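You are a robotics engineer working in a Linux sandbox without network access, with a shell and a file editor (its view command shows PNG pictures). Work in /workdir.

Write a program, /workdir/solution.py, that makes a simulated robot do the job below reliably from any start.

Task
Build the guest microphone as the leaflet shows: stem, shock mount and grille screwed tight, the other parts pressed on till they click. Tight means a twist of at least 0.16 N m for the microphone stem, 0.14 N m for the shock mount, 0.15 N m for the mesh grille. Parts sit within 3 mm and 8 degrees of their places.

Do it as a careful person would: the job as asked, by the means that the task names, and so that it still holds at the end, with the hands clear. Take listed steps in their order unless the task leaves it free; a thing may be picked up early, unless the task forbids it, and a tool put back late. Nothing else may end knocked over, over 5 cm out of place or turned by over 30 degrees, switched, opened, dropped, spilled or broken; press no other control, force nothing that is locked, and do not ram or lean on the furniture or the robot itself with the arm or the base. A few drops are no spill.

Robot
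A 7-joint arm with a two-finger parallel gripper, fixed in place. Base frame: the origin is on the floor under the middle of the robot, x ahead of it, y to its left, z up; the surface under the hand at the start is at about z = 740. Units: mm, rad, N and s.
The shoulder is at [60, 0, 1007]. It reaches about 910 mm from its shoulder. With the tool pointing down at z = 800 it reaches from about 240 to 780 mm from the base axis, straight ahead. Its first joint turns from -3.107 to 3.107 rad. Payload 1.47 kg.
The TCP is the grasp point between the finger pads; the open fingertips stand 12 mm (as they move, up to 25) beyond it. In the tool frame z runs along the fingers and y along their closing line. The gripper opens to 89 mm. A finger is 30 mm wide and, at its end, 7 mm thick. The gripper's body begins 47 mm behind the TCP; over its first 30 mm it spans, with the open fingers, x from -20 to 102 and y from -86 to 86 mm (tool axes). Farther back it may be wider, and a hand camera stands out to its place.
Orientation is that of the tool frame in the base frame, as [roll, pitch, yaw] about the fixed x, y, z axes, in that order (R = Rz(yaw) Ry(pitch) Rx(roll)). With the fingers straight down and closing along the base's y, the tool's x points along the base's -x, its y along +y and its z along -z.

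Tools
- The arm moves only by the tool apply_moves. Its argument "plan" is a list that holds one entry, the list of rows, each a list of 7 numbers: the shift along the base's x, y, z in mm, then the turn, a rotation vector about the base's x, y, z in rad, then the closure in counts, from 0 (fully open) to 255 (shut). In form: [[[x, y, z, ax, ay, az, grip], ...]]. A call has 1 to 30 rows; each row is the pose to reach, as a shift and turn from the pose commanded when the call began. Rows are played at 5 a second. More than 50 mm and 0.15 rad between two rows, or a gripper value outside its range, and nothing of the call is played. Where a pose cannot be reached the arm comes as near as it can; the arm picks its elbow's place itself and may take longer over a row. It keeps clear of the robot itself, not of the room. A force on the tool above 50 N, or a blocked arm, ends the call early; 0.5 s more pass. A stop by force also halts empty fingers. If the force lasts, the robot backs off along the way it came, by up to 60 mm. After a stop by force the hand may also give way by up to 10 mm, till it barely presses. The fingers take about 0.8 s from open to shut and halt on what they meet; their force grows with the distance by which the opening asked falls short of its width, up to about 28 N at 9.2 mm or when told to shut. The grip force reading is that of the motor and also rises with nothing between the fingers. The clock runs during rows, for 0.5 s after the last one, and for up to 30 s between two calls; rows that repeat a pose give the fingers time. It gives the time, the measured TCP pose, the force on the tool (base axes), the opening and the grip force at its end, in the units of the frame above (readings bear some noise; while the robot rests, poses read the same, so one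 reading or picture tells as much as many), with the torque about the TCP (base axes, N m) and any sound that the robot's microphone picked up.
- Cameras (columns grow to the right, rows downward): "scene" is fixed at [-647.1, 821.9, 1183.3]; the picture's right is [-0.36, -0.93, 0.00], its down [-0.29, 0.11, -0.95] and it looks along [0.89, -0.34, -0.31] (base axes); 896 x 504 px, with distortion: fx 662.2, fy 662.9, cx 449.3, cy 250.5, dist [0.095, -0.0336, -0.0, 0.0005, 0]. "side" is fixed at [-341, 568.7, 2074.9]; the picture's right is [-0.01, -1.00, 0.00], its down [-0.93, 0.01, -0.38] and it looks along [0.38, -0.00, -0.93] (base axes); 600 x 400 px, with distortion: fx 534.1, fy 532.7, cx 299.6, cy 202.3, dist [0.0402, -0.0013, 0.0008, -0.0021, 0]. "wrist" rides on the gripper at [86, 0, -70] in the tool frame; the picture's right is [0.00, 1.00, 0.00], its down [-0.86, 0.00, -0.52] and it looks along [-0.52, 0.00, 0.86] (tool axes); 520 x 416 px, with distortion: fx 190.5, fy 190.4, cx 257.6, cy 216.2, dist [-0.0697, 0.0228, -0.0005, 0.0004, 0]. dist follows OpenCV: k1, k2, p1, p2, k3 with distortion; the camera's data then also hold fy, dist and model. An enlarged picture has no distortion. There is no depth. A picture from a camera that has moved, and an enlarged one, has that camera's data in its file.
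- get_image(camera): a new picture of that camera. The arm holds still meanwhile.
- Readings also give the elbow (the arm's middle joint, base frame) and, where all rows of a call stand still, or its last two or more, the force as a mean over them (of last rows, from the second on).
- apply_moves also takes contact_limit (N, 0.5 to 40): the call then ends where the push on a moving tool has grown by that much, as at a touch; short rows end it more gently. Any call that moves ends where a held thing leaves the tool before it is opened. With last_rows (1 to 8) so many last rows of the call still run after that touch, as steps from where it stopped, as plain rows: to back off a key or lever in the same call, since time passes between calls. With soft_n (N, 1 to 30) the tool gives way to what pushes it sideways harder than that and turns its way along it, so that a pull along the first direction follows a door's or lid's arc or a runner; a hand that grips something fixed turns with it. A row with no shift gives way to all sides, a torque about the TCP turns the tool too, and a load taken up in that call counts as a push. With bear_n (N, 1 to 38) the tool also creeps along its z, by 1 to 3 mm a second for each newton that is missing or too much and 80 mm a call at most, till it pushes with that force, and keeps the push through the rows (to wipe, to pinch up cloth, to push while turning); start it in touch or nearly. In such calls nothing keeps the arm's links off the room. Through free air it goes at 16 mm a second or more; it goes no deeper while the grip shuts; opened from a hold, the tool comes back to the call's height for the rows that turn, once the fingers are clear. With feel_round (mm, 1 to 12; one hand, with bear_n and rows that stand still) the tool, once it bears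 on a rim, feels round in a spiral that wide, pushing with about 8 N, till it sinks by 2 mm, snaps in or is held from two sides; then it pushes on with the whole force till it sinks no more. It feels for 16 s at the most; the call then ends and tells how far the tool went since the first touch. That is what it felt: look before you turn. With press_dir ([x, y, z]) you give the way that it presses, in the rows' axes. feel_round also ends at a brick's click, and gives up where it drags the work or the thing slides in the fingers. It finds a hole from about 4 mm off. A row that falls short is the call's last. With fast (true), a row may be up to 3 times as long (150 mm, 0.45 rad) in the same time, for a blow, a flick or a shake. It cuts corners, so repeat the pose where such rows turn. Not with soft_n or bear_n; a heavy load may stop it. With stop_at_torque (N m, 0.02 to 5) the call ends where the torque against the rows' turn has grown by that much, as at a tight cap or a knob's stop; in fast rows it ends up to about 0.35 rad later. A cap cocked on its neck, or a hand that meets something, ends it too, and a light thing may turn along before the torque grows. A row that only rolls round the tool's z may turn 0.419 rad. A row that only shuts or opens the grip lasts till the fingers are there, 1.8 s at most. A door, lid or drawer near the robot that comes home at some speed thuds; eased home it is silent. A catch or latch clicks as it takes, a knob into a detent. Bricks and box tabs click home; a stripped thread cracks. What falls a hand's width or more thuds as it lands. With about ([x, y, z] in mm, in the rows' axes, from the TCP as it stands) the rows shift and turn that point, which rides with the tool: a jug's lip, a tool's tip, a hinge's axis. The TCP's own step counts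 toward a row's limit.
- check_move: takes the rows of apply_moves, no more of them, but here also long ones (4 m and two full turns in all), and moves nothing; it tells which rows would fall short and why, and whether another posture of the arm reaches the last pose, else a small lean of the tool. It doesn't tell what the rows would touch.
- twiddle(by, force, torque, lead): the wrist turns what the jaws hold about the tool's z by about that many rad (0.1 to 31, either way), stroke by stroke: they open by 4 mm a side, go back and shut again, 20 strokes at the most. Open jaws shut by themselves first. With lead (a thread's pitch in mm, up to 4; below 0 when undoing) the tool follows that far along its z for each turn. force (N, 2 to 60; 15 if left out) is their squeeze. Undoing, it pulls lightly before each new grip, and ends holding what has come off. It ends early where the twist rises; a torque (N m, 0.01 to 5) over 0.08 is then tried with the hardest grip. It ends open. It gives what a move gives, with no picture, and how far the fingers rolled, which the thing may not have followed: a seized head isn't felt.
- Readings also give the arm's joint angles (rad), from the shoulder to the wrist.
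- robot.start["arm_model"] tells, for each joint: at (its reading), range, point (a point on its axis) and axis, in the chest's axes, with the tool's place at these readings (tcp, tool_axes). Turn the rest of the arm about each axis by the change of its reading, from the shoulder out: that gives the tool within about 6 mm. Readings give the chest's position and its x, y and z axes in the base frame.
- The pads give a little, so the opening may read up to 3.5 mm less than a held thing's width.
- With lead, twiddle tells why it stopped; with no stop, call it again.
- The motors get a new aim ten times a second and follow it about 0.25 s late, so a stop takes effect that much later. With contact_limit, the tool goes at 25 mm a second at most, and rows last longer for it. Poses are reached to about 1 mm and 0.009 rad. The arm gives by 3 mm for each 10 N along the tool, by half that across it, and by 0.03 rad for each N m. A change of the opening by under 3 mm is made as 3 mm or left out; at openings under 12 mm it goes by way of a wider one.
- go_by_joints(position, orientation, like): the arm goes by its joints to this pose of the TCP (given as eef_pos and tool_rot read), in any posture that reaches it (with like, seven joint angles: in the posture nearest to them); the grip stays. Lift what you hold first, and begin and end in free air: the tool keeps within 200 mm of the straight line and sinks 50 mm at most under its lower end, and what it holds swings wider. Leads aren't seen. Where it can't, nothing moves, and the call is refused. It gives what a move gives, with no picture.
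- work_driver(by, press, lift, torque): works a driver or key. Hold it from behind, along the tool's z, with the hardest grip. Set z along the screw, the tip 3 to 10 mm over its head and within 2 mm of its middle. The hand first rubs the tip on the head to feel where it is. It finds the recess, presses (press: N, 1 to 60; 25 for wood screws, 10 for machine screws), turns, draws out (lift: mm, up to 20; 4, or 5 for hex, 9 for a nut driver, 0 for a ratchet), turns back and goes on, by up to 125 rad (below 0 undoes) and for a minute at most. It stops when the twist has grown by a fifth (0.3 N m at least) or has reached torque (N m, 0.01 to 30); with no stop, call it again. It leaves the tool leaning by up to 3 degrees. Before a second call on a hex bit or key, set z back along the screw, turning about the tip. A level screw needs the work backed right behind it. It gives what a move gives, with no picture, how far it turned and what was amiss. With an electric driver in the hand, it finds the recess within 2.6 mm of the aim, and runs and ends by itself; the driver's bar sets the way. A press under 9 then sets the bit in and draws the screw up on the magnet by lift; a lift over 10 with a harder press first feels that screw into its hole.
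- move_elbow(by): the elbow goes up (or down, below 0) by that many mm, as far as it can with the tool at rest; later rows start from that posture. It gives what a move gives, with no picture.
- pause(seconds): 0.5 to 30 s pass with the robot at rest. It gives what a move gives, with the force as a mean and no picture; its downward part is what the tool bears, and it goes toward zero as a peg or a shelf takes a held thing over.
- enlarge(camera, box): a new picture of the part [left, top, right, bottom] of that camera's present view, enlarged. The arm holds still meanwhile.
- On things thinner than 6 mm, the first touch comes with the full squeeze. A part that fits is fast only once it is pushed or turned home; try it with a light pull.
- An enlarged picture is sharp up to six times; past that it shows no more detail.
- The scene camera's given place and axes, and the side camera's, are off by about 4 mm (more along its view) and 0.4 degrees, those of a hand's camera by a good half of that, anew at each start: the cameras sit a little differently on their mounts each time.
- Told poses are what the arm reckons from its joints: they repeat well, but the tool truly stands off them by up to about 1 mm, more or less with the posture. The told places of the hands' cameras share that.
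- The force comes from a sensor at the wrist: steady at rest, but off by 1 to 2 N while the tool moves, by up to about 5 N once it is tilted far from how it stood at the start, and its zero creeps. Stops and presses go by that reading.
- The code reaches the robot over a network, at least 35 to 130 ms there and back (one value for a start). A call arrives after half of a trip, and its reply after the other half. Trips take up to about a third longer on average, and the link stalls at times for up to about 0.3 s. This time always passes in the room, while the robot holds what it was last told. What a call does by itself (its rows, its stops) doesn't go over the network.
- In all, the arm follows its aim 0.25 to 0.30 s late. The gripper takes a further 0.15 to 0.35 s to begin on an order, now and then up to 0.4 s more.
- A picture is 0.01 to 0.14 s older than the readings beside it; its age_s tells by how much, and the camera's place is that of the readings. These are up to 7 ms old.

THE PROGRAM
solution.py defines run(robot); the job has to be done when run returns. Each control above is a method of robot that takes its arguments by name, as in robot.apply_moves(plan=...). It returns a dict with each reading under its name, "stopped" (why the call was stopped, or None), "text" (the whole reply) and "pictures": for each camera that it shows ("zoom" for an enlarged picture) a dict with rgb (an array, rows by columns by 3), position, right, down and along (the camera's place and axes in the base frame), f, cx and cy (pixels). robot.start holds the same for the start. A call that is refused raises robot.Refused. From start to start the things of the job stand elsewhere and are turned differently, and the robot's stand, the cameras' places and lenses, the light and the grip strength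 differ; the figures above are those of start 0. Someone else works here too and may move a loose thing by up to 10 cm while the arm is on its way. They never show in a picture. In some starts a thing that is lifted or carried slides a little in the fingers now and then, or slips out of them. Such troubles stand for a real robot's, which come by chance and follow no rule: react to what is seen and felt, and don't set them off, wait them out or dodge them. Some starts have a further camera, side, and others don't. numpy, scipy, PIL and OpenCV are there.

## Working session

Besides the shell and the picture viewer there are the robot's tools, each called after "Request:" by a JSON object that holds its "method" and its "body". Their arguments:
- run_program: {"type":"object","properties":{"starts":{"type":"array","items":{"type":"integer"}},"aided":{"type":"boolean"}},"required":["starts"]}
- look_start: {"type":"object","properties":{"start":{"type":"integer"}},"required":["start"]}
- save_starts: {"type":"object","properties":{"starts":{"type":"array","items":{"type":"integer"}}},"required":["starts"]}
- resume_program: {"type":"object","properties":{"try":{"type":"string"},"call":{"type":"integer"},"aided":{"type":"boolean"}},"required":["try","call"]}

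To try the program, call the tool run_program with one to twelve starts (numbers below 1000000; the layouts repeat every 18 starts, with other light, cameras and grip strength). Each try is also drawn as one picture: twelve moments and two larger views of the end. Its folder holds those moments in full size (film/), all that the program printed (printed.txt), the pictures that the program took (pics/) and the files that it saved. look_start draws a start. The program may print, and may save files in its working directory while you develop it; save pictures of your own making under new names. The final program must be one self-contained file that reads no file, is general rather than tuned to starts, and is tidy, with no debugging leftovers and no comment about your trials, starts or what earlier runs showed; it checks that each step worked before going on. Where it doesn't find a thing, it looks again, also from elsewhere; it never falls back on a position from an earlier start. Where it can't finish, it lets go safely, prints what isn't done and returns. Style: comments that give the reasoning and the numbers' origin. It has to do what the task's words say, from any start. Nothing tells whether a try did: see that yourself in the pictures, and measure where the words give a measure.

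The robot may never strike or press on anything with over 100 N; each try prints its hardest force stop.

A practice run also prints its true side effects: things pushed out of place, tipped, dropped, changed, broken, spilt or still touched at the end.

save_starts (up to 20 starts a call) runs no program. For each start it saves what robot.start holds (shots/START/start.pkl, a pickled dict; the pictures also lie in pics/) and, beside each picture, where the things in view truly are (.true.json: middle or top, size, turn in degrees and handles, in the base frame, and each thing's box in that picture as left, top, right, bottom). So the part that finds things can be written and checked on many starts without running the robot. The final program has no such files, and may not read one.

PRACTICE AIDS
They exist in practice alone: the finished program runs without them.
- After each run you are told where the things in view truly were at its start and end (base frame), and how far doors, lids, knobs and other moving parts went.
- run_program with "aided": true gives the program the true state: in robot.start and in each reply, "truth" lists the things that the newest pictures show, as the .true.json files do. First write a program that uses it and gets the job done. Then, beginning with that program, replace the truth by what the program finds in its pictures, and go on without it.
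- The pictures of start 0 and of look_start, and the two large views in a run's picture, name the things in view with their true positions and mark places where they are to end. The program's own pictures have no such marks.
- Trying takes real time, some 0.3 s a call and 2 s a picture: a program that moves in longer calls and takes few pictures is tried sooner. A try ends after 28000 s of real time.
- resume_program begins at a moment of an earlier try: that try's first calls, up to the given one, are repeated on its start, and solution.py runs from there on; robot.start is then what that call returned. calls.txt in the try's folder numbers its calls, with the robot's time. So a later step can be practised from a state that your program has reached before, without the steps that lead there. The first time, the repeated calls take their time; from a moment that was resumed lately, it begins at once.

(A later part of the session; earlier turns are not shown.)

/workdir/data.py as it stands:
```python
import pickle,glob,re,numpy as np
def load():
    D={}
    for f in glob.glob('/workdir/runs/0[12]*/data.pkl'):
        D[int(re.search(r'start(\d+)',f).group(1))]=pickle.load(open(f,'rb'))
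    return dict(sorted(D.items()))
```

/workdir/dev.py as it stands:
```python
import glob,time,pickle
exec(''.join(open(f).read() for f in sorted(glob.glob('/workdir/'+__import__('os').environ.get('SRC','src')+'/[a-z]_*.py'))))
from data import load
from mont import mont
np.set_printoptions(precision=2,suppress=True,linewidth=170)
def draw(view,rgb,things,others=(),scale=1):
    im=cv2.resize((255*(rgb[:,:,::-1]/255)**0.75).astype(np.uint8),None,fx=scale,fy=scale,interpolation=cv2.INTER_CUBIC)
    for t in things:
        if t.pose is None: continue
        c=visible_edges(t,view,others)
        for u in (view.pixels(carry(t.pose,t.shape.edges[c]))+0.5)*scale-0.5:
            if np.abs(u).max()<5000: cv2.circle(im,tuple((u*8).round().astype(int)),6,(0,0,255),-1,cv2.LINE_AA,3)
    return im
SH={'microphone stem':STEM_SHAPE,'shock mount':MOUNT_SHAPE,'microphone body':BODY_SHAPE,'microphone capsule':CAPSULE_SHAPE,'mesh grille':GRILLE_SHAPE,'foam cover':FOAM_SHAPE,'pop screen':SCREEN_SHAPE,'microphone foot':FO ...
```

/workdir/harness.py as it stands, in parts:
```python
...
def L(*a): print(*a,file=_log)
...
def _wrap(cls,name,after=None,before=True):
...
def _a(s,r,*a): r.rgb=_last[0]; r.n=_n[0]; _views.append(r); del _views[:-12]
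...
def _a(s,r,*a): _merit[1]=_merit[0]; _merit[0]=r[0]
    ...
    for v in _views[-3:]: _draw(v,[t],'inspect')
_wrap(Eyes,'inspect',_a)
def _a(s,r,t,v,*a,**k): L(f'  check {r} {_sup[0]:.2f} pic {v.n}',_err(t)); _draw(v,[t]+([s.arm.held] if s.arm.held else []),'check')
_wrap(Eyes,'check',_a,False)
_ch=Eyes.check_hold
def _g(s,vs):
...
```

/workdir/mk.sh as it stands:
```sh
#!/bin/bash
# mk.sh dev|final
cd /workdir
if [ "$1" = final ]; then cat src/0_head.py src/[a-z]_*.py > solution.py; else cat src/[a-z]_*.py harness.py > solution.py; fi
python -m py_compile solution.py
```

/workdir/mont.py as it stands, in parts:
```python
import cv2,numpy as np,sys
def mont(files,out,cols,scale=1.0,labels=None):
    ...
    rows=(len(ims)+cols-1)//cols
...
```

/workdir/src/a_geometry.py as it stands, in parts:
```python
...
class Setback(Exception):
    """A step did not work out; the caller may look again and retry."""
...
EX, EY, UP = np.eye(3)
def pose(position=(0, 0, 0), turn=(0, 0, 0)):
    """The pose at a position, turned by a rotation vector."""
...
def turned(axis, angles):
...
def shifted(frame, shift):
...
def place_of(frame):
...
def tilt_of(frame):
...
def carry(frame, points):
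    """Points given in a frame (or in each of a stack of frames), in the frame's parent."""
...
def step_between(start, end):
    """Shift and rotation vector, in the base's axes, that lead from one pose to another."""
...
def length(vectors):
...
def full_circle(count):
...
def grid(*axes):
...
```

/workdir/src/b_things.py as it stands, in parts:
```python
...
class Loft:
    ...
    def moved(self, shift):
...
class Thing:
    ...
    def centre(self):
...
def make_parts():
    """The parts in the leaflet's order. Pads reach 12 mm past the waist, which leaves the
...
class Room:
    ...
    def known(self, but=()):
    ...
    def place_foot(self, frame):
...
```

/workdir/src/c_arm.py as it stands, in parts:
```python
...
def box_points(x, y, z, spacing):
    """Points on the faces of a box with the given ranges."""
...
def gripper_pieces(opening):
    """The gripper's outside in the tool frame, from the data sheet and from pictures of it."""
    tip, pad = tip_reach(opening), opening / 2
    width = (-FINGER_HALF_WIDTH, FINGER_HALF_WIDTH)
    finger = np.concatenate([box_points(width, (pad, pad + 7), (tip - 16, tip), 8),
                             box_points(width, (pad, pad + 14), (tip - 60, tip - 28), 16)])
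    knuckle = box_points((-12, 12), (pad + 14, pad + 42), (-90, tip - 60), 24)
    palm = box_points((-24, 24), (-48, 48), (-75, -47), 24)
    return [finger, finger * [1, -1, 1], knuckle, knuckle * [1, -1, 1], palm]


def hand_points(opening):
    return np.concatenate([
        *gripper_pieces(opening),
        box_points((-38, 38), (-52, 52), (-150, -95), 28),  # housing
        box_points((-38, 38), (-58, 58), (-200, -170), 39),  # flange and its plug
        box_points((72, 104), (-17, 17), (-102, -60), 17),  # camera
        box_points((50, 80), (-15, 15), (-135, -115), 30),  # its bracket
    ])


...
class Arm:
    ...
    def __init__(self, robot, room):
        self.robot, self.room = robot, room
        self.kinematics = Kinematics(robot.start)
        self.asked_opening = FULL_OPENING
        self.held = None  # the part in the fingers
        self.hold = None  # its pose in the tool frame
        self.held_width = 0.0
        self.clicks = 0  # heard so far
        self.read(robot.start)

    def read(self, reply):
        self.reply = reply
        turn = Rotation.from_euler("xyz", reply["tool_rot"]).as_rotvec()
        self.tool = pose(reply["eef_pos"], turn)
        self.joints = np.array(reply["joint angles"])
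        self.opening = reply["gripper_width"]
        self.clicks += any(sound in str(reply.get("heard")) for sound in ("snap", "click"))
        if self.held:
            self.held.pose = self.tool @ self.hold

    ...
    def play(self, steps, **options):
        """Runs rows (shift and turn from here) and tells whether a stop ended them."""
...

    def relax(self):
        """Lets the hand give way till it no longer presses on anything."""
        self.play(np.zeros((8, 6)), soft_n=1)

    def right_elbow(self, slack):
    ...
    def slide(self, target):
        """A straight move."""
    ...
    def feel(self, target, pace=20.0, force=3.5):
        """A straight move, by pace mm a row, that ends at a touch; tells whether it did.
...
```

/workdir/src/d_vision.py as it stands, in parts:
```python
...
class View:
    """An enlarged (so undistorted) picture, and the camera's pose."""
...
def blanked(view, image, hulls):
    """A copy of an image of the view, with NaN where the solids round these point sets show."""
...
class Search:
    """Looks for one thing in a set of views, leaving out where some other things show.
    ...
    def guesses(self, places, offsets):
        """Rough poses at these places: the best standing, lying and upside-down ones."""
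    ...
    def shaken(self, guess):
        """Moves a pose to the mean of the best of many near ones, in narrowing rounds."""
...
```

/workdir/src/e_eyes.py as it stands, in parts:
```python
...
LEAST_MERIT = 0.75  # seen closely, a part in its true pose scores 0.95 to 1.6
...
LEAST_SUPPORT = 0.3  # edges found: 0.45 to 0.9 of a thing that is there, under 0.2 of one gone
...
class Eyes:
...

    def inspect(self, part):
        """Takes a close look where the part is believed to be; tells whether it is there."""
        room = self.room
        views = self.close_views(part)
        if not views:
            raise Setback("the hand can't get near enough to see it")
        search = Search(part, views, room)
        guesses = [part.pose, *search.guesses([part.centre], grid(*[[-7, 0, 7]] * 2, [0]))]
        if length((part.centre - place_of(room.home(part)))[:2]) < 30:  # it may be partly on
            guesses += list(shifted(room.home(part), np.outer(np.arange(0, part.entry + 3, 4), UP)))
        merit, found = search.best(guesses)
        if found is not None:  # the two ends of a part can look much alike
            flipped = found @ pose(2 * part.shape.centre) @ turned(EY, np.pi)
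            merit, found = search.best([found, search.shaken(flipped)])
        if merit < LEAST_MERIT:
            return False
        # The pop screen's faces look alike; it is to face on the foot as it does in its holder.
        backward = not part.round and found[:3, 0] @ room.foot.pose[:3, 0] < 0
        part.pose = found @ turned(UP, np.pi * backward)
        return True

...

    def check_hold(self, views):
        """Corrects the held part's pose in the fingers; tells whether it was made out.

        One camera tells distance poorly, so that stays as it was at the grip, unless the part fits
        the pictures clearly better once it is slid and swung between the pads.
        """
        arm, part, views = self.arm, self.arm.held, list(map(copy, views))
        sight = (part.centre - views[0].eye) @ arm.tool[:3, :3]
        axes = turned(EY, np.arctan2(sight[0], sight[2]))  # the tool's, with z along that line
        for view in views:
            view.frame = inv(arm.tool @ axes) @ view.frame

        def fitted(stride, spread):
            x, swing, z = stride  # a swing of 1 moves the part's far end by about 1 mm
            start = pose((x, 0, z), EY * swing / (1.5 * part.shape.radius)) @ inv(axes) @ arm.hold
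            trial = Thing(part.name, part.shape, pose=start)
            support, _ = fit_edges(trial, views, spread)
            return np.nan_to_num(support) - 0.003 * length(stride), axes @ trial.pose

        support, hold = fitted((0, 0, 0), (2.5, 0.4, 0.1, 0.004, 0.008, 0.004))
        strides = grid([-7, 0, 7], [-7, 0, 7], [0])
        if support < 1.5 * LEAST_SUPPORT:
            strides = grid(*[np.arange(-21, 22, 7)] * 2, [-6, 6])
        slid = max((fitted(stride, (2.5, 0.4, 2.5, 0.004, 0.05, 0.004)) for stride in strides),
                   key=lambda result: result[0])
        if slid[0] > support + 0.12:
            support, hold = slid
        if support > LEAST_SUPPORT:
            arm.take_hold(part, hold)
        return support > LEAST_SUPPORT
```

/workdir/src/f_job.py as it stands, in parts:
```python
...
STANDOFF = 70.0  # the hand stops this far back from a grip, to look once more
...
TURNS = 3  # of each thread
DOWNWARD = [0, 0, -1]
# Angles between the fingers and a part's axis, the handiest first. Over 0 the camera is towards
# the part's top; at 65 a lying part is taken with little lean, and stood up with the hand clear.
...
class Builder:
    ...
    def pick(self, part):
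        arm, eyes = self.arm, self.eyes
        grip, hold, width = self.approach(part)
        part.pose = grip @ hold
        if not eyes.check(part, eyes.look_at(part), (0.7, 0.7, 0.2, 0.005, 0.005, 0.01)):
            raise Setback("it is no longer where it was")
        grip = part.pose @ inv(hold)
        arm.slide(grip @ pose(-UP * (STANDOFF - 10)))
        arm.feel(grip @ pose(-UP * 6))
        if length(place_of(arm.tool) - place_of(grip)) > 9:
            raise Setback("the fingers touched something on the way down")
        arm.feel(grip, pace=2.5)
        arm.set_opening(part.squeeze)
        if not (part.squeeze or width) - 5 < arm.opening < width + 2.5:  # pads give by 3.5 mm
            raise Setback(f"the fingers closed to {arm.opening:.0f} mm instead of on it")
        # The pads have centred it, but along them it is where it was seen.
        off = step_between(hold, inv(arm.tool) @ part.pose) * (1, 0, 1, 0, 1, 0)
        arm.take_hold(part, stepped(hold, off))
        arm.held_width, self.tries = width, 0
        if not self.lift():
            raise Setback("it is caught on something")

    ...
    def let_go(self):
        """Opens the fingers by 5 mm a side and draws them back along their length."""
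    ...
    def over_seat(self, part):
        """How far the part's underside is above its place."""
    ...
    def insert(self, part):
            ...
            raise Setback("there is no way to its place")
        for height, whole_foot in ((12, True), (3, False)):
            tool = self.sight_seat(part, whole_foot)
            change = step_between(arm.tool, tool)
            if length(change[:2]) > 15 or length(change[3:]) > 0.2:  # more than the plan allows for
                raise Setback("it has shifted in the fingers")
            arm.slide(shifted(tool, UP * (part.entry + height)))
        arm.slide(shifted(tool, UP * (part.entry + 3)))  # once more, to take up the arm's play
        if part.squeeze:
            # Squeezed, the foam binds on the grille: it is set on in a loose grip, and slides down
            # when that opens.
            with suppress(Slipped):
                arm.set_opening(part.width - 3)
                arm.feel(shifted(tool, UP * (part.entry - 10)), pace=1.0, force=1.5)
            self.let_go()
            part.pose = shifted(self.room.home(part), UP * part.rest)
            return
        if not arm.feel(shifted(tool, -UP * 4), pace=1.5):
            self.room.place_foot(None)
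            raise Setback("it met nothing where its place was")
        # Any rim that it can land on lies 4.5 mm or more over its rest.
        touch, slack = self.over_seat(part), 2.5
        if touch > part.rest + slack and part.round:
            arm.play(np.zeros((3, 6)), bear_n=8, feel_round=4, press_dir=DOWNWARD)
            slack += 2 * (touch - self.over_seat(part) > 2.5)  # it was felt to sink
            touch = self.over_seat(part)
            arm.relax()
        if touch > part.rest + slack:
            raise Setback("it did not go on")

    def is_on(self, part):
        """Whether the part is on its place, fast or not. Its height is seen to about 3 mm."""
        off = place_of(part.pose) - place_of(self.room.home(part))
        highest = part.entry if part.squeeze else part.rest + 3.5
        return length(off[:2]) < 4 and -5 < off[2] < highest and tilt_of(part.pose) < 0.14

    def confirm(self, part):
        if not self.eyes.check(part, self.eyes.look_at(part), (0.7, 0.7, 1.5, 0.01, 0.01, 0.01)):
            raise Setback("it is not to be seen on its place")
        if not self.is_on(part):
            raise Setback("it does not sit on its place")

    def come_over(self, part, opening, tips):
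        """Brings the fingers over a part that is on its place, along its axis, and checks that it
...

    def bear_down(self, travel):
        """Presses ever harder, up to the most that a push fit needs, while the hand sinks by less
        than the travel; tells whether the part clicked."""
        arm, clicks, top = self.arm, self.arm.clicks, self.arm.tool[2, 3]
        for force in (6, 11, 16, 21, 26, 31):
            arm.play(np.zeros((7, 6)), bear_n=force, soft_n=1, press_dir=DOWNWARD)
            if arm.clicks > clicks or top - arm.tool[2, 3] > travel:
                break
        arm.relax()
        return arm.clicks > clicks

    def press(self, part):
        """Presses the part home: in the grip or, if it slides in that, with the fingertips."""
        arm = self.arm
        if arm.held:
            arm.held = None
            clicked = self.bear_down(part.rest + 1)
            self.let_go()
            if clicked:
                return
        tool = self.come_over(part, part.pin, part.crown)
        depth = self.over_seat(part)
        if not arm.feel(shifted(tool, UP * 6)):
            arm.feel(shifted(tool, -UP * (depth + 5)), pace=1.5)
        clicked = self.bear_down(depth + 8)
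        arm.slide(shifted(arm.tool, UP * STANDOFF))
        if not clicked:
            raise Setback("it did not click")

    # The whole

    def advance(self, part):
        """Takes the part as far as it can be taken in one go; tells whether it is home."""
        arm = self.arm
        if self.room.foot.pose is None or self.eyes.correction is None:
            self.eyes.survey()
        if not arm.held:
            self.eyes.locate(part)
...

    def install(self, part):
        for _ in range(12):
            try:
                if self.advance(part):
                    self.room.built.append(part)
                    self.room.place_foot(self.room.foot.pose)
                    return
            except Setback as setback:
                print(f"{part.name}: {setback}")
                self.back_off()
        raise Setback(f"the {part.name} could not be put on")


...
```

View /workdir/runs/027_start0/a.jpg

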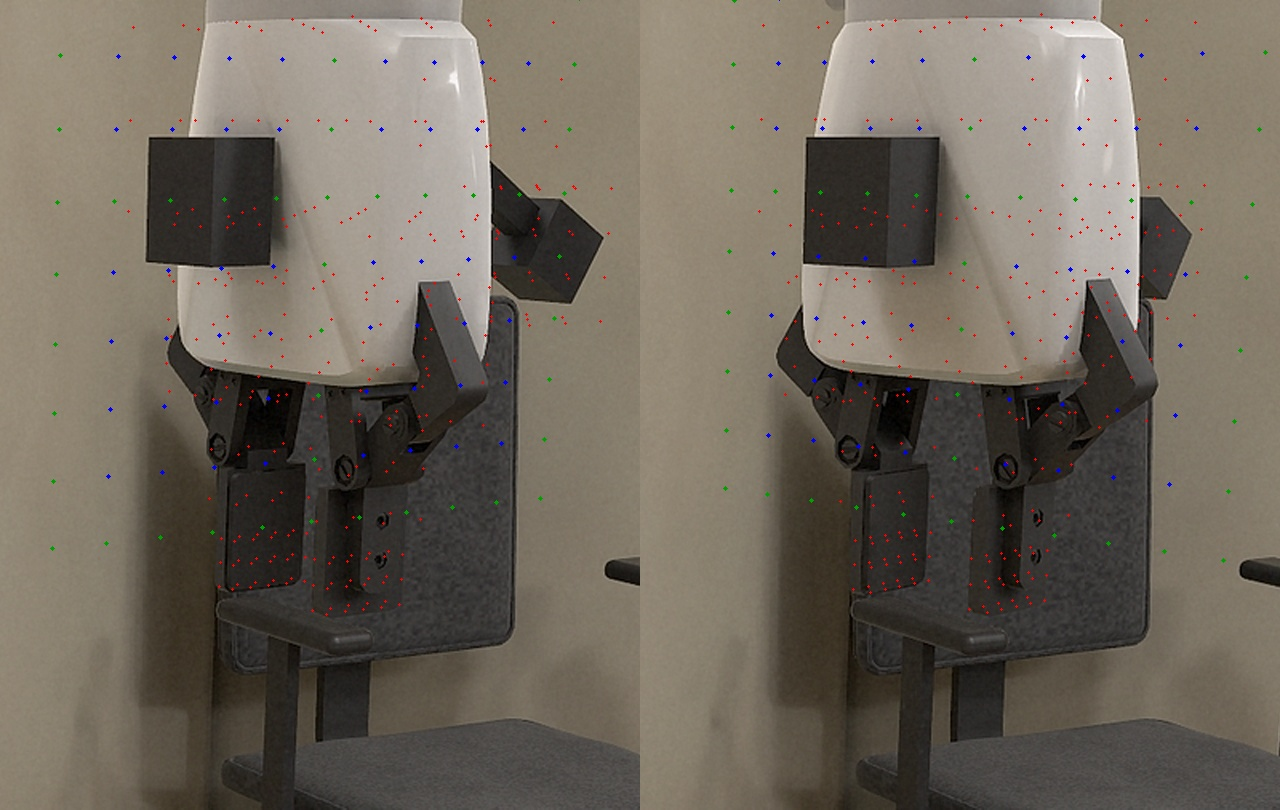

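```bash
cd /workdir; python - <<'E'
import re
p='src/c_arm.py'; s=open(p).read()
s=s.replace('''    finger = np.concatenate([box_points(width, (pad, pad + 7), (tip - 16, tip), 8),
                             box_points(width, (pad, pad + 14), (tip - 60, tip - 28), 16)])
    knuckle = box_points((-12, 12), (pad + 14, pad + 42), (-90, tip - 60), 24)
    palm = box_points((-24, 24), (-48, 48), (-75, -47), 24)
''','''    finger = np.concatenate([box_points(width, (pad, pad + 7), (tip - 16, tip), 8),
                             grid([-5, 5], [pad + 14], [tip - 20, tip - 9]),  # a rib on its back
                             box_points(width, (pad, pad + 14), (tip - 60, tip - 28), 16)])
    knuckle = box_points((-12, 12), (pad + 14, 57 + opening / 3), (-90, tip - 60), 24)
    palm = box_points((-25, 25), (-52, 52), (-75, -47), 26)
''')
s=s.replace('''        box_points((-38, 38), (-52, 52), (-150, -95), 28),  # housing
''','''        box_points((-38, 38), (-52, 52), (-150, -95), 28),  # housing
        box_points((-58, -38), (-16, 16), (-119, -80), 20),  # the box on its back
''')
open(p,'w').write(s)
E
grep -ho "snap[^ ]*\|thud[^ ]*\|\['[a-z ]*'\]\| pop [^s].\{10\}" runs/02[0-4]_start*/log.txt | sort | uniq -c; grep -h snap runs/024_start7/log.txt | cut -c1-260 | tail -3; ls runs/0*/o/*_hold.pkl | wc -l; cat t10.py | head -40
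```

```text
     25 snap
      2 thud
  #375 t=616.9 n=7 [  0.   0.   0.   0.   0.   0. 255.] {'bear_n': 26, 'soft_n': 1} -> [256.4, 541.9, 975.7] w=0.0 F=[-0.5, -0.3, 26.0] Mz=0.01 q=[ 1.57  0.38 -0.42  1.55  0.17  1.24  0.32] snap 
  #550 t=852.6 n=7 [  0.   0.   0.   0.   0.   0. 255.] {'bear_n': 11, 'soft_n': 1} -> [256.6, 542.0, 1006.9] w=0.0 F=[-0.7, -0.2, 10.6] Mz=0.01 q=[ 1.35  0.35 -0.16  1.48  0.07  1.31  0.4 ] snap 
  #601 t=916.9 n=7 [  0.   0.   0.   0.   0.   0. 255.] {'bear_n': 16, 'soft_n': 1} -> [198.2, 592.4, 981.2] w=7.7 F=[-0.4, -1.3, 14.1] Mz=-0.08 q=[ 1.19  0.2   0.24  1.91 -0.58  0.68 -2.09] snap 
88
from dev import *
import json
def pic(f):
    j=json.load(open(f[:-4]+'.json')); j['rgb']=cv2.imread(f)[:,:,::-1]; return j
def near(run,c,maxd=300):
    out=[]
    for f in sorted(glob.glob(f'/workdir/runs/{run}/pics/*_zoom.png')):
        j=json.load(open(f[:-4]+'.json')); l=(np.array(c)-j['position'])@camera_pose(j)[:3,:3]
        u=np.array([j['cx'],j['cy']])+j['f']*l[:2]/l[2]
        if 0<l[2]<maxd and np.abs(u-(260,208)).max()<60 and j['f']>500: out.append(f)
    return out
if __name__=='__main__':
  ims=[]
  for run,c in (('023_start11',(530.3,-113.9,768.6)),('021_start11',(530.3,-113.9,768.6))):
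    for f in near(run,c):
        p=pic(f); v=View(p)
        t=Thing('g',GRILLE_SHAPE,pose=pose(np.array(c)-GRILLE_SHAPE.centre))
        print(f,fit_edges(t,[v],(3,3,1,.01,.01,.01))[0],t.centre)
        im=cv2.resize(p['rgb'][:,:,::-1],None,fx=2,fy=2,interpolation=cv2.INTER_CUBIC)
        for r,h,col in ((21,0,(0,0,255)),(21,8,(255,0,0)),(21,32,(255,0,255)),(21,39,(0,255,255))):
            a=full_circle(40); P=carry(t.pose,np.c_[r*np.cos(a),r*np.sin(a),0*a+h])
            for u in (v.pixels(P)+.5)*2-.5: cv2.circle(im,tuple((u*8).round().astype(int)),10,col,-1,cv2.LINE_AA,3)
        u=(v.pixels(t.centre)*2).astype(int); ims.append(cv2.resize(im[max(0,u[1]-280):u[1]+280,max(0,u[0]-240):u[0]+240],(480,560)))
  cv2.imwrite('v/m.jpg',np.hstack(ims[1:4]))
```

```bash
cd /workdir; python - <<'E'
p='src/e_eyes.py'; s=open(p).read()
i=s.index('    def check_hold(self, views):')
s=s[:i]+'''    def check_hold(self, views):
        """Corrects the held part's pose in the fingers; tells whether it was made out.

        The pads fix it across them, so it can only slide and swing between them. One camera tells
        distance poorly: that stays as it was at the grip, unless the part has clearly moved.
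        """
        arm, part, views = self.arm, self.arm.held, list(map(copy, views))
        sight = (part.centre - views[0].eye) @ arm.tool[:3, :3]
        axes = turned(EY, np.arctan2(sight[0], sight[2]))  # the tool's, with z along that line
        for view in views:
            view.frame = inv(arm.tool @ axes) @ view.frame
        flattening = arm.opening / part.width if part.squeeze else 1
        squashed = inv(arm.hold) @ np.diag([1, flattening, 1, 1]) @ arm.hold

        def fitted(stride, spread):
            x, swing, z = stride  # a swing of 1 moves the part's far end by about 1 mm
            start = pose((x, 0, z), EY * swing / (1.5 * part.shape.radius)) @ inv(axes) @ arm.hold
            trial = Thing(part.name, part.shape, pose=start @ squashed)
            support, _ = fit_edges(trial, views, spread)
            return np.nan_to_num(support) - 0.003 * length(stride), trial.pose @ inv(squashed)

        support, found = fitted((0, 0, 0), (2.5, 0.4, 2.5, 0.004, 0.008, 0.004))
        place = carry(found, part.shape.centre[None])[0]
        deeper = place[2] - carry(inv(arm.tool @ axes), part.centre[None])[0, 2]
        if abs(deeper) < 4:  # no more than the camera errs by
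            line = place - views[0].eye
            found = shifted(found, -line * deeper / line[2])
        strides = grid([-7, 0, 7], [-7, 0, 7], [0])
        if support < 1.5 * LEAST_SUPPORT:
            strides = grid(*[np.arange(-21, 22, 7)] * 2, [-6, 6])
        slid = max((fitted(stride, (2.5, 0.4, 2.5, 0.004, 0.05, 0.004)) for stride in strides),
                   key=lambda result: result[0])
        if slid[0] > support + 0.1:
            support, found = slid
        if support > LEAST_SUPPORT:
            arm.take_hold(part, axes @ found)
        return support > LEAST_SUPPORT
'''
open(p,'w').write(s)
E
cat > t12.py <<'E'
from dev import *
import sys
_fe=fit_edges; sups=[]
def fit_edges(*a,**k):
    r=_fe(*a,**k); sups.append(r[0]); return r
import dev; dev.fit_edges=fit_edges
class A: 
    def take_hold(s,p,h): s.hold=h; p.pose=s.tool@h
parts={p.name:p for p in make_parts()}
def load_hold(f):
    d=pickle.load(open(f,'rb')); a=A(); a.tool=d['tool']; a.opening=d['opening']; a.held=parts[d['name']]; a.take_hold(a.held,d['hold'])
    vs=[]
    for jpg,frame,focal,mid in d['views']:
        rgb=cv2.imdecode(jpg,1)
        v=View(dict(rgb=rgb,f=focal,cx=mid[0],cy=mid[1],position=frame[:3,3],right=frame[:3,0],down=frame[:3,1],along=frame[:3,2])); v.rgb=rgb
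        v.logs=blanked(v,v.logs,[carry(a.tool,p) for p in gripper_pieces(a.opening)]); vs.append(v)
    return d,a,vs
if __name__=='__main__':
  for f in sorted(glob.glob('runs/0*/o/*_hold.pkl')):
    d,a,vs=load_hold(f)
    if len(sys.argv)>1 and sys.argv[1] not in d['name']: continue
    e=Eyes.__new__(Eyes); e.arm=a; del sups[:]; p=a.held; tr=d['truth']
    e0=(p.centre-tr['centre'])@a.tool[:3,:3]
    r=e.check_hold(vs)
    print(f[5:-9].replace('start','').replace('/o/',' '),d['name'][-7:],int(r),f'{sups[0]:.2f} {np.nanmax(sups[1:]):.2f}',(step_between(d['hold'],a.hold)*[1,1,1,57,57,57])[[0,1,2,4]].round(1),e0.round(1),((p.centre-tr['centre'])@a.tool[:3,:3]).round(1),f"{np.degrees(tilt_of(p.pose)):.0f}/{tr['tilt']}")
E
time python t12.py foam
```

```text
024_3 0362 m cover 1 0.67 0.68 [-0.2  0.1 -0.2  0. ] [ 0.2 -1.2  1.4] [-0.  -1.1  1.2] 0/0
024_3 0365 m cover 1 0.26 0.69 [  6.8  -0.1 -12.2   4.9] [-2.1 -1.  13.7] [ 2.3 -1.1  0.9] 10/0
024_3 0370 m cover 1 0.22 0.55 [  8.4  -0.5 -11.4   8.3] [-2.8  0.3 13.5] [ 1.5 -0.2  1.3] 9/16
024_3 0374 m cover 1 0.32 0.53 [  8.   -0.  -12.9   4.8] [-3.  -0.7 14.1] [ 2.6 -0.7  0.7] 5/15
024_3 0437 m cover 1 0.57 0.63 [ 0.8  0.5  0.9 -0. ] [-1.4 -0.  -1.7] [-0.6  0.4 -0.8] 0/2
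024_3 0440 m cover 1 0.55 0.54 [ 0.1  0.2  0.1 -0. ] [ 3.   0.  -8.7] [ 3.1  0.2 -8.5] 20/2
024_3 0445 m cover 1 0.44 0.56 [ 0.   0.3  0.  -0.1] [ 3.2  0.6 -9.8] [ 3.3  0.9 -9.7] 0/22
024_3 0449 m cover 1 0.53 0.58 [ 0.4  0.2  0.4 -0.1] [ 3.2  0.6 -9. ] [ 3.6  0.8 -8.6] 0/20
024_3 0603 m cover 1 0.62 0.61 [-2.6  0.1 -2.3 -0. ] [1.2 0.3 5.7] [-1.5  0.4  3.4] 25/26
024_3 0608 m cover 1 0.69 0.69 [0.3 0.1 0.3 0. ] [-0.9 -0.1  2.5] [-0.6  0.1  2.7] 0/1
024_3 0612 m cover 1 0.62 0.62 [0.1 0.2 0.1 0. ] [-1.2 -0.1  2.9] [-1.1  0.   2.9] 0/1
024_7 0469 m cover 1 0.65 0.66 [ 0.4 -0.4  0.3  0. ] [ 0.5 -0.7  1.3] [ 0.9 -1.   1.6] 0/1
024_7 0472 m cover 1 0.52 0.61 [ 0.1 -0.3  0.1  0. ] [ 4.7 -0.7  0.8] [ 4.8 -1.   0.9] 14/1
024_7 0477 m cover 1 0.44 0.57 [ 0.  -0.3  0.   0. ] [ 4.4 -0.5  0.7] [ 4.4 -0.8  0.7] 0/14
024_7 0481 m cover 1 0.46 0.55 [ 1.  -0.4  0.9  0.1] [ 4.3  0.1 -0.1] [ 5.2 -0.3  0.7] 0/14
024_7 0531 m cover 1 0.70 0.72 [-2.3  0.3 -2.1 -0. ] [ 1.7 -0.6  4.1] [-0.7 -0.3  2. ] 0/2
024_7 0535 m cover 1 0.64 0.69 [0.3 0.2 0.2 0. ] [-1.5 -0.1  1.1] [-1.3  0.1  1.4] 0/2
real	0m11.338s
user	0m11.584s
sys	0m0.113s
```

```bash
cd /workdir; python t12.py | grep -v cover | cut -c1-130
```

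```text
024_0 0059 ne stem 1 0.68 0.69 [ 1.5  0.3  1.2 -0.1] [-1.  -0.5  1.5] [ 0.5 -0.2  2.8] 0/0
024_0 0063 ne stem 1 0.69 0.70 [-0.1 -0.  -0.1 -0. ] [0.9 0.3 2.1] [0.9 0.3 2. ] 0/1
024_0 0147 k mount 1 0.67 0.81 [-0.3 -0.4  2.6  2. ] [ 2.8 -0.4 -3.7] [ 1.7 -0.8 -1.1] 2/2
024_0 0151 k mount 1 0.85 0.85 [-0.5 -0.5 -0.4 -0.1] [ 1.3 -0.   0.1] [ 0.9 -0.5 -0.3] 0/0
024_0 0222 ne body 1 0.64 0.66 [ 0.4 -0.1  0.2 -0.6] [ 1.6  0.2 -0.7] [ 2.2  0.2 -0. ] 1/1
024_0 0226 ne body 1 0.66 0.67 [-0.2  0.2 -0.4 -0.5] [ 2.1 -0.4  0.3] [ 2.1 -0.2  0.3] 0/0
024_0 0262 capsule 1 0.86 0.86 [-0.1 -0.4 -0.1 -0. ] [-0.3  0.3  0.3] [-0.4 -0.2  0.2] 0/0
024_0 0266 capsule 1 0.85 0.85 [ 0.1 -0.2  0.1 -0. ] [-0.8 -0.3  0.4] [-0.7 -0.6  0.5] 0/1
024_11 0053 ne stem 1 0.59 0.60 [ 0.4 -0.   0.3 -0.3] [-0.3  1.1  0.6] [0.2 1.1 1. ] 0/1
024_11 0057 ne stem 1 0.61 0.61 [-0.  -0.  -0.1 -0.2] [0.7 1.  1. ] [0.7 0.9 1.1] 0/1
024_11 0129 k mount 1 0.77 0.78 [0.7 0.6 0.7 0.3] [ 1.3 -0.6 -1. ] [ 1.9  0.1 -0.4] 1/1
024_11 0133 k mount 1 0.82 0.83 [0.3 0.3 0.2 0.3] [ 1.   0.3 -0.6] [ 1.1  0.7 -0.5] 0/1
024_11 0194 ne body 1 0.67 0.67 [ 0.8 -0.1  0.8 -0.2] [ 1.3 -0.1 -1.6] [ 2.1 -0.2 -0.7] 1/0
024_11 0198 ne body 1 0.69 0.73 [-0.1 -0.2 -0.1  0. ] [ 1.8 -0.5 -0.6] [ 1.7 -0.7 -0.7] 0/1
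024_11 0234 capsule 1 0.85 0.85 [0.1 0.4 0.1 0. ] [ 0.  -0.2  0.8] [0.1 0.3 0.8] 1/1
024_11 0238 capsule 1 0.89 0.89 [0.1 0.3 0.1 0. ] [ 2.1  0.9 -1.4] [ 2.2  1.2 -1.2] 0/1
024_2 0056 ne stem 1 0.59 0.67 [-0.2 -0.3 -0.3 -0.3] [0.6 0.2 0.7] [ 0.5 -0.   0.6] 0/2
024_2 0060 ne stem 1 0.61 0.69 [ 0.1  0.   0.1 -0.2] [ 1.6 -0.5 -0.9] [ 1.8 -0.4 -0.8] 0/2
024_2 0139 k mount 1 0.80 0.80 [0.1 0.2 0.  0.1] [ 0.7 -0.2  0.5] [0.7 0.1 0.6] 0/1
024_2 0143 k mount 1 0.82 0.84 [-0.2 -0.1 -0.3  0.2] [ 0.9  0.7 -0.2] [ 0.6  0.7 -0.4] 0/1
024_2 0212 ne body 1 0.69 0.70 [ 0.3  0.9  0.2 -0.4] [ 1.5 -0.4 -1.7] [ 2.   0.4 -1.1] 1/0
024_2 0216 ne body 1 0.72 0.72 [-0.3 -0.2 -0.4 -0.3] [ 1.5  0.9 -1.2] [ 1.2  0.6 -1.4] 1/0
024_3 0055 ne stem 1 0.69 0.68 [ 0.1 -0.5  0.1 -0.1] [ 0.7 -0.4  0.1] [ 0.9 -0.9  0.3] 0/1
024_3 0059 ne stem 1 0.68 0.68 [-0.1  0.2 -0.1 -0.1] [ 0.8 -1.1  0.6] [ 0.7 -0.9  0.5] 0/0
024_3 0127 k mount 1 0.88 0.89 [-0.1 -0.  -0.2  0.1] [-1.5 -0.6  0. ] [-1.7 -0.6 -0.2] 0/0
024_3 0131 k mount 1 0.86 0.87 [ 0.  -0.1 -0.   0.1] [-1.2 -0.7 -0.2] [-1.2 -0.8 -0.2] 0/0
024_3 0192 ne body 1 0.62 0.64 [-0.   0.1 -0.3 -0.7] [-1.1 -1.1  0.1] [-0.8 -1.   0.3] 1/0
024_3 0196 ne body 1 0.66 0.66 [ 0.  -0.  -0.  -0.1] [-1.7 -0.7  0.3] [-1.6 -0.7  0.4] 0/1
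024_3 0232 capsule 1 0.78 0.74 [-0.4  0.3 -0.4 -0. ] [0.8 0.8 0.6] [0.4 1.1 0.2] 0/1
024_3 0236 capsule 1 0.71 0.68 [ 0.   0.4  0.  -0. ] [-0.1  0.4  0. ] [-0.1  0.8  0. ] 0/1
024_3 0294  grille 1 0.53 0.53 [-0.1  0.4 -0.1 -0.1] [-0.6 -0.   0.7] [-0.7  0.4  0.6] 0/1
024_3 0298  grille 1 0.58 0.59 [ 0.2  0.4  0.2 -0. ] [-0.8  0.2  0.8] [-0.6  0.5  1. ] 0/0
024_4 0055 ne stem 1 0.60 0.57 [-0.4  0.1 -0.4 -0. ] [0.6 0.7 0.3] [ 0.2  0.8 -0.2] 90/90
024_4 0082 ne stem 1 0.69 0.65 [0.  0.7 0.1 0.1] [-0.7 -0.3  0.7] [-0.7  0.4  0.7] 0/0
024_4 0086 ne stem 1 0.65 0.67 [0.2 0.3 0.3 0.2] [-0.1  1.2  0.9] [0.1 1.5 1. ] 0/0
024_4 0166 k mount 1 0.68 0.79 [-0.6  0.1  1.2 -2.1] [ 0.1 -0.7 -1.6] [ 0.4 -0.6 -0.3] 2/2
024_4 0170 k mount 1 0.75 0.80 [-0.5 -0.2 -0.2 -0.7] [ 0.3 -0.2 -1.1] [ 0.1 -0.4 -1.3] 1/2
024_4 0233 ne body 1 0.59 0.60 [-0.6  0.6 -0.8 -0.5] [0.3 0.1 1.2] [-0.1  0.6  0.7] 1/1
024_4 0237 ne body 1 0.63 0.62 [ 0.4  0.3  0.4 -0.2] [-1.3  0.1 -0. ] [-0.8  0.3  0.5] 0/1
024_4 0273 capsule 1 0.89 0.90 [-0.3  0.2 -0.3 -0.1] [ 0.4 -0.   0.6] [0.1 0.2 0.3] 0/1
024_4 0277 capsule 1 0.84 0.84 [-0.  0. -0. -0.] [0.2 0.2 0.8] [0.2 0.3 0.8] 0/0
024_5 0055 ne stem 1 0.54 0.60 [-0.2 -0.  -0.2 -0. ] [1.3 0.7 1.4] [1.1 0.7 1.3] 0/1
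024_5 0059 ne stem 1 0.53 0.56 [-0.1 -0.  -0.2 -0.2] [0.4 1.1 0.3] [0.3 1.1 0.2] 0/1
024_5 0140 k mount 1 0.89 0.89 [-0.2 -0.4 -0.2  0.1] [ 2.3 -0.4 -0.5] [ 2.  -0.9 -0.7] 0/1
024_5 0144 k mount 1 0.86 0.86 [-0.2 -0.5 -0.2  0. ] [ 1.6 -1.  -0.7] [ 1.4 -1.5 -0.9] 0/1
024_5 0208 ne body 1 0.64 0.64 [ 0.5 -0.5  0.6  0. ] [ 1.7  0.7 -1.5] [ 2.2  0.2 -0.9] 0/1
024_5 0212 ne body 1 0.67 0.67 [-0.2 -0.1 -0.3  0. ] [ 2.4  0.1 -0.6] [ 2.2 -0.2 -0.9] 0/0
024_5 0290 capsule 1 0.86 0.85 [0. 0. 0. 0.] [-1.4  0.6 -0.3] [-1.4  0.6 -0.3] 0/0
024_5 0294 capsule 1 0.82 0.82 [0.1 0.3 0.  0. ] [-0.8 -0.3  0.2] [-0.7 -0.   0.3] 0/1
024_7 0055 ne stem 1 0.51 0.53 [-0.3  0.  -0.4 -0.2] [ 0.2 -0.1  0. ] [-0.1 -0.1 -0.3] 1/1
024_7 0059 ne stem 1 0.52 0.55 [-0.2 -0.1 -0.3 -0.2] [0.1 0.1 0.4] [-0.1 -0.   0.2] 0/1
024_7 0071 ne stem 1 0.50 0.54 [-0.3  0.1 -0.4 -0.2] [0.3 0.2 1. ] [-0.   0.4  0.7] 0/0
024_7 0075 ne stem 1 0.52 0.53 [-0.6  0.1 -0.7 -0.2] [-0.1  0.6  0.7] [-0.6  0.7  0.1] 1/1
024_7 0199 k mount 1 0.78 0.78 [-0.   0.1  0.1 -0.3] [-0.4 -0.2  0.2] [-0.3 -0.1  0.3] 0/0
024_7 0203 k mount 1 0.80 0.80 [0.3 0.1 0.3 0. ] [-1.3  0.  -0.1] [-1.   0.2  0.2] 0/0
024_7 0296 ne body 1 0.66 0.65 [ 0.  -0.6 -0.1 -0.2] [ 0.2 -1.   0.5] [ 0.3 -1.6  0.6] 0/1
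024_7 0300 ne body 1 0.69 0.69 [-0.1 -0.2 -0.1 -0.1] [ 0.8 -1.2 -0.3] [ 0.7 -1.4 -0.4] 0/1
024_7 0336 capsule 1 0.85 0.86 [ 0.1  0.1  0.1 -0.1] [-1.6  0.5  0.5] [-1.5  0.6  0.5] 0/1
024_7 0340 capsule 1 0.78 0.78 [-0.4 -0.  -0.3 -0.1] [-1.3  0.4  0.9] [-1.6  0.3  0.5] 0/1
024_7 0402  grille 1 0.58 0.61 [ 0.2 -0.4  0.2 -0.1] [-0.1 -1.2  0.7] [ 0.1 -1.7  0.9] 0/1
024_7 0406  grille 1 0.55 0.63 [-0.4 -0.4 -0.4 -0.1] [ 0.5 -1.   0.9] [ 0.1 -1.4  0.5] 0/0
024_7 0577  screen 1 0.73 0.73 [ 0.4 -0.8  0.1 -0. ] [ 1.4  1.2 -0.8] [ 1.8  0.6 -0.7] 0/0
024_7 0581  screen 1 0.76 0.75 [ 0.2 -0.2  0.   0. ] [ 1.2  0.  -0.3] [ 1.4  0.  -0.3] 0/0
024_7 0590  screen 1 0.73 0.74 [ 0.   0.4 -0.1  0.1] [ 1.7 -0.7 -1. ] [ 1.6 -0.4 -1.1] 0/0
024_7 0594  screen 1 0.77 0.76 [ 0.7 -0.3  0.1  0. ] [ 1.5  0.2 -0.7] [ 2.2 -0.1 -0.6] 0/0
024_9 0054 ne stem 1 0.70 0.70 [ 0.5 -0.8  0.4 -0.1] [-0.6  0.   1.5] [-0.  -0.7  2. ] 0/1
024_9 0058 ne stem 1 0.69 0.69 [-0.3 -0.4 -0.3 -0. ] [ 0.4 -0.5  2.2] [ 0.1 -0.8  1.9] 0/1
024_9 0145 k mount 1 0.82 0.82 [ 0.2  0.1  0.2 -0.1] [0.6 0.1 0.3] [0.7 0.2 0.5] 0/1
024_9 0149 k mount 1 0.81 0.81 [0.3 0.2 0.3 0.1] [ 1.7  0.3 -1.5] [ 1.9  0.5 -1.3] 0/0
024_9 0223 ne body 1 0.63 0.64 [ 0.2 -0.7 -0.  -0.6] [ 0.3 -0.3  0.4] [ 0.7 -1.   0.8] 1/0
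024_9 0227 ne body 1 0.65 0.64 [ 0.4 -0.4  0.3 -0.2] [ 0.4 -0.6 -0.2] [ 0.8 -1.   0.3] 0/1
```

```bash
cd /workdir; python - <<'E'
p='src/c_arm.py'; s=open(p).read()
s=s.replace('''        self.clicks = 0  # heard so far
''','''        self.clicked = False  # since this was last cleared
''')
s=s.replace('''        self.clicks += any(sound in str(reply.get("heard")) for sound in ("snap", "click"))
''','''        heard = str(reply.get("heard"))  # a push fit snaps going in, and pops coming out
        self.clicked = (self.clicked or "snap" in heard or "click" in heard) and "pop" not in heard
''')
s=s.replace('''    def relax(self):
        """Lets the hand give way till it no longer presses on anything."""
        self.play(np.zeros((8, 6)), soft_n=1)
''','''    def bear(self, force, rows, **options):
        """Presses down with a force for so many rows."""
        self.play(np.zeros((rows, 6)), bear_n=force, press_dir=[0, 0, -1], **options)

    def relax(self, force):
        """Takes off such a push. The arm's aim then lies about 0.75 mm a newton deeper than the
        hand; a stop by force on the way up brings the two together again."""
        self.play(np.outer(np.linspace(0.075, 0.75, 10) * force, [0, 0, 1, 0, 0, 0]),
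                  contact_limit=force / 2)
''')
open(p,'w').write(s)

p='src/f_job.py'; s=open(p).read()
s=s.replace('''DOWNWARD = [0, 0, -1]
''','')
s=s.replace('''        arm.held_width, self.tries = width, 0
''','''        arm.held_width, arm.clicked, self.tries = width, False, 0
''')
i=s.index("        if part.squeeze:\n            # Squeezed"); j=s.index("    def is_on(self")
s=s[:i]+'''        if part.squeeze:
            # Squeezed, the foam binds on the grille's dome; let go, it slides down by itself.
            with suppress(Slipped):
                arm.feel(shifted(tool, UP * (part.entry - 14)), pace=1.0, force=2.5)
            self.let_go()
            part.pose = shifted(self.room.home(part), UP * part.rest)
        elif not (self.lower(part, tool) or self.feel_for_mouth(part, tool)):
            raise Setback("it did not go on")

    def lower(self, part, tool):
        """Lowers the part towards the tool's pose till it touches; tells whether it went in."""
        if not self.arm.feel(shifted(tool, -UP * 4), pace=1.5):
            self.room.place_foot(None)
            raise Setback("it met nothing where its place was")
        return self.over_seat(part) < part.rest + 2.5  # rims lie 4.5 mm or more over the rest

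    def feel_for_mouth(self, part, tool):
        """Searches on from a rim; tells whether the part went in."""
        arm, rim = self.arm, self.over_seat(part)
        if part.round:
            arm.bear(8, 3, feel_round=4)
            depth = self.over_seat(part)
            arm.relax(8)
            return depth < part.rest + (4.5 if rim - depth > 2.5 else 2.5)
        # Rubbing would swing the pop screen in the fingers, so it hops from spot to spot of a
        # spiral. They lie 1 mm apart, for a slot with 0.5 mm to spare on each side.
        for count in range(1, 13):
            aim = shifted(tool, turned(UP, 2.4 * count)[:3, 0] * 0.55 * np.sqrt(count))
            arm.slide(shifted(aim, UP * (rim + 2)))
            if self.lower(part, aim):
                return True
        return False

'''+s[j:]
i=s.index("    def bear_down(self"); j=s.index("    # The whole")
s=s[:i]+'''    def bear_down(self, travel):
        """Presses ever harder, up to the most that a push fit needs, till the part clicks or the
        hand has sunk by the travel."""
        arm, top = self.arm, self.arm.tool[2, 3]
        for force in (6, 11, 16, 21, 26, 31):
            arm.bear(force, 7, soft_n=1)
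            if arm.clicked or top - arm.tool[2, 3] > travel:
                break
        arm.relax(force)

    def press(self, part):
        """Presses the part home: in the grip or, if it slides in that, with the fingertips."""
        arm = self.arm
        if arm.held:
            arm.held = None
            self.bear_down(part.rest + 1)
            self.let_go()
        if not arm.clicked:
            tool = self.come_over(part, part.pin, part.crown)
            depth = self.over_seat(part)
            if not arm.feel(shifted(tool, UP * 6)):
                arm.feel(shifted(tool, -UP * (depth + 5)), pace=1.5)
            self.bear_down(depth + 8)
            arm.slide(shifted(arm.tool, UP * STANDOFF))
        if not arm.clicked:
            raise Setback("it did not click")

'''+s[j:]
s=s.replace('''    def install(self, part):
        for _ in range(12):
            try:
''','''    def install(self, part):
        self.arm.clicked = False
        for attempt in range(12):
            if attempt % 4 == 3 and not self.arm.held:  # trust no earlier look any longer
                self.room.place_foot(None)
            try:
''')
open(p,'w').write(s)

p='src/e_eyes.py'; s=open(p).read()
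i=s.index("        search = Search(part, views, room)\n        guesses"); j=s.index("        # The pop screen's faces look alike")
s=s[:i]+'''        found = self.find_on_seat(part, views)
        if found is None:
            search = Search(part, views, room)
            near = grid(*[[-7, 0, 7]] * 2, [0])
            merit, found = search.best([part.pose, *search.guesses([part.centre], near)])
            if found is not None:  # the two ends of a part can look much alike
                flipped = found @ pose(2 * part.shape.centre) @ turned(EY, np.pi)
                merit, found = search.best([found, search.shaken(flipped)])
            if merit < LEAST_MERIT:
                return False
'''+s[j:]
s=s.replace('''    def inspect(self, part):
''','''    def find_on_seat(self, part, views):
        """The part's pose if it is on its place, partly on or askew; else None. Among things of
        like colours, only its edges tell."""
        home = self.room.home(part)
        if length((part.centre - place_of(home))[:2]) > 30:
            return None
        askew = pose(UP * part.entry, np.cross(UP, turned(UP, full_circle(6))[:, :3, 0]) * 0.35)
        partly = pose(np.outer(np.arange(0, part.entry + 3, 4), UP))
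        trials = [Thing(part.name, part.shape, pose=home @ guess) for guess in [*partly, *askew]]
        others = self.room.known(but=[part])
        supports = [fit_edges(trial, views, part.shake, others)[0] for trial in trials]
        best = np.argmax(np.nan_to_num(supports))
        return trials[best].pose if supports[best] > 1.4 * LEAST_SUPPORT else None

    def inspect(self, part):
''')
open(p,'w').write(s)
E
python - <<'E'
p='/workdir/harness.py'; s=open(p).read()
s=s.replace("_wrap(Eyes,'inspect',_a)","_wrap(Eyes,'inspect',_a)\ndef _a(s,r,t,v):\n    if length((t.centre-place_of(s.room.home(t)))[:2])<=30: L('  on_seat',r is not None,np.array(_sups[-12:]))\n_wrap(Eyes,'find_on_seat',_a,False)")
open(p,'w').write(s)
E
./mk.sh dev; (python t6.py 0 & python t6.py 1; wait) 2>&1 | tail -12
```

```text
23 | stem 1.16/0.77 1.4 0 | ount 1.58/1.10 1.4 0 | body 1.43/0.00 1.5 0 | sule 1.53/0.00 0.9 0 | ille 1.21/0.00 1.2 1 | over 1.22/0.79 1.5 0 |BAD reen 0.98/0.00 2.9 2 3
24 | stem 1.09/0.77 1.3 0 | ount 1.57/0.88 1.2 0 | body 1.42/0.00 1.1 0 | sule 1.46/0.00 1.5 0 | ille 1.30/0.00 1.0 0 | over 1.33/0.80 1.7 0 | reen 1.16/0.00 0.9 0 3
25 | stem 1.13/0.79 0.8 0 | ount 1.56/0.92 0.9 0 | body 1.31/0.65 1.0 0 | sule 1.54/0.00 1.3 0 | ille 1.26/0.00 0.6 0 | over 1.40/0.81 0.8 0 | reen 1.18/0.00 1.2 0 3
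26 | stem 1.15/0.76 1.7 0 | ount 1.43/0.91 2.2 0 | body 1.38/0.00 1.9 0 |BAD sule 1.47/0.00 2.5 1 | ille 1.26/0.00 1.7 1 | over 1.36/0.79 1.4 0 | reen 0.93/0.00 1.8 0 3
27 | stem 1.07/0.72 1.2 0 | ount 1.43/1.13 1.7 0 | body 1.35/0.00 1.9 0 |BAD sule 1.11/0.89 1.6 179 | ille 1.31/0.00 1.8 1 | over 1.22/0.79 1.3 0 | reen 1.17/0.00 1.6 0 3
28 | stem 1.14/0.79 1.0 0 | ount 1.52/0.87 1.5 0 | body 1.24/0.00 1.5 0 | sule 1.33/0.00 2.4 2 | ille 1.16/0.00 1.7 1 | over 1.25/0.77 2.2 1 |BAD reen 0.86/0.00 2.6 2 3
29 | stem 1.22/0.79 0.9 0 | ount 1.54/0.92 0.8 0 | body 1.45/0.69 0.9 0 | sule 1.56/0.00 0.5 0 | ille 1.33/0.00 0.9 0 | over 1.40/0.81 1.5 0 | reen 1.09/0.00 1.1 0 3
30 | stem 1.11/0.63 1.7 0 | ount 1.64/0.93 1.1 0 | body 1.37/0.00 0.9 0 | sule 1.43/0.00 2.1 0 | ille 1.27/0.00 0.2 0 | over 1.34/0.80 1.5 1 | reen 1.26/0.00 1.9 0 3
31 |BAD stem 0.69/0.66 5.7 169 | ount 1.56/0.82 1.4 0 | body 1.30/0.66 1.4 0 | sule 1.37/0.00 0.9 3 | ille 1.27/0.00 1.0 2 | over 1.29/0.79 1.3 1 | reen 0.96/0.00 1.8 0 3
32 | stem 1.14/0.80 1.2 0 | ount 1.46/0.74 2.2 0 | body 1.22/0.00 2.1 0 | sule 1.23/0.00 1.7 1 | ille 1.27/0.00 1.7 1 | over 1.30/0.82 1.0 0 | reen 1.07/0.00 1.7 0 3
33 | stem 1.18/0.73 1.5 0 | ount 1.62/0.90 1.5 0 | body 1.34/0.00 1.7 0 | sule 1.52/0.00 1.8 0 | ille 1.31/0.00 1.2 1 | over 1.34/0.77 0.9 0 | reen 1.12/0.00 1.8 0 3
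35 | stem 1.09/0.70 1.6 0 |BAD ount 1.39/0.82 2.5 0 | body 1.30/0.00 1.8 0 | sule 1.38/0.54 2.5 0 | ille 1.13/0.00 2.0 1 |BAD over 1.10/0.75 2.6 1 |BAD reen 0.84/0.00 2.8 1 3
```

```bash
cd /workdir; cat t6.py; cat data.py | head -40; (python t6.py 0 & python t6.py 1; wait) 2>&1 | grep -c BAD;  (SRC=src_bak3 python t6.py 0 & SRC=src_bak3 python t6.py 1; wait) 2>&1 | grep "^27\|^31"
```

```text
# offline: close-view hypothesis test
from dev import *
import sys
D=load(); C=pickle.load(open('cal.pkl','rb')); PO=pickle.load(open('poses.pkl','rb'))
rng=np.random.default_rng(1)
for n in list(D)[int(sys.argv[1])::2]:
    d=D[n]; tr=d['shots'][-1]['truth']; t0=time.time()
    W=[View(s['pic']) for s in d['shots'] if s['tag']=='wide']
    tint=np.median(np.concatenate([v.tones[v.green] for v in W]),0)
    room=Room(); b=tr['green work board']; room.board.pose=pose((*b['centre'][:2],740),UP*np.radians(b['yaw']))
    out=f'{n}'
    for p in room.parts:
        V=[View(s['pic'],tint) for s in d['shots'] if s['tag']==p.name]
        if not V or (n,p.name) not in PO: continue
        for v in V: v.frame=v.frame@C[n]
        t=tr[p.name]; S=Search(p,V,room); G=S.guesses([np.array(t['centre'])+rng.normal(size=3)*3],grid(*[[-7,0,7]]*2,[0]))
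        R=sorted([S.best([g]) for g in G],key=lambda r:-r[0]); R=[r for r in R if r[1] is not None]
        if not R: out+=f' {p.name[-5:]} NONE'; continue
        p.pose=R[0][1]; e=length(p.centre-t['centre'])
        A=lambda P,Q:np.degrees(np.arccos(np.clip(axis_of(P)@axis_of(Q),-1,1)))
        ang=A(p.pose,PO[n,p.name]); alt=[r[0] for r in R if A(r[1],p.pose)>8]
        out+=f" |{'BAD' if e>2.5 or ang>3.5 else ''} {p.name[-4:]} {R[0][0]:.2f}/{alt[0] if alt else 0:.2f} {e:.1f} {ang:.0f}"
        p.pose=None
    print(out,round(time.time()-t0),flush=True)
import pickle,glob,re,numpy as np
def load():
    D={}
    for f in glob.glob('/workdir/runs/0[12]*/data.pkl'):
        D[int(re.search(r'start(\d+)',f).group(1))]=pickle.load(open(f,'rb'))
    return dict(sorted(D.items()))
9
27 | stem 1.13/0.73 1.2 0 |BAD ount 1.02/0.99 13.5 125 | body 1.42/0.00 2.0 0 |BAD sule 1.13/0.91 1.9 4 | ille 1.32/0.82 2.0 0 | over 1.21/0.78 1.8 0 | reen 1.17/0.00 1.6 0 3
31 | stem 1.07/0.67 0.8 1 |BAD ount 0.96/0.89 3.5 17 | body 1.36/0.75 1.4 0 | sule 1.17/0.77 0.9 2 | ille 1.24/0.81 1.3 1 | over 1.22/0.78 1.1 0 | reen 1.01/0.00 1.8 0 3
```

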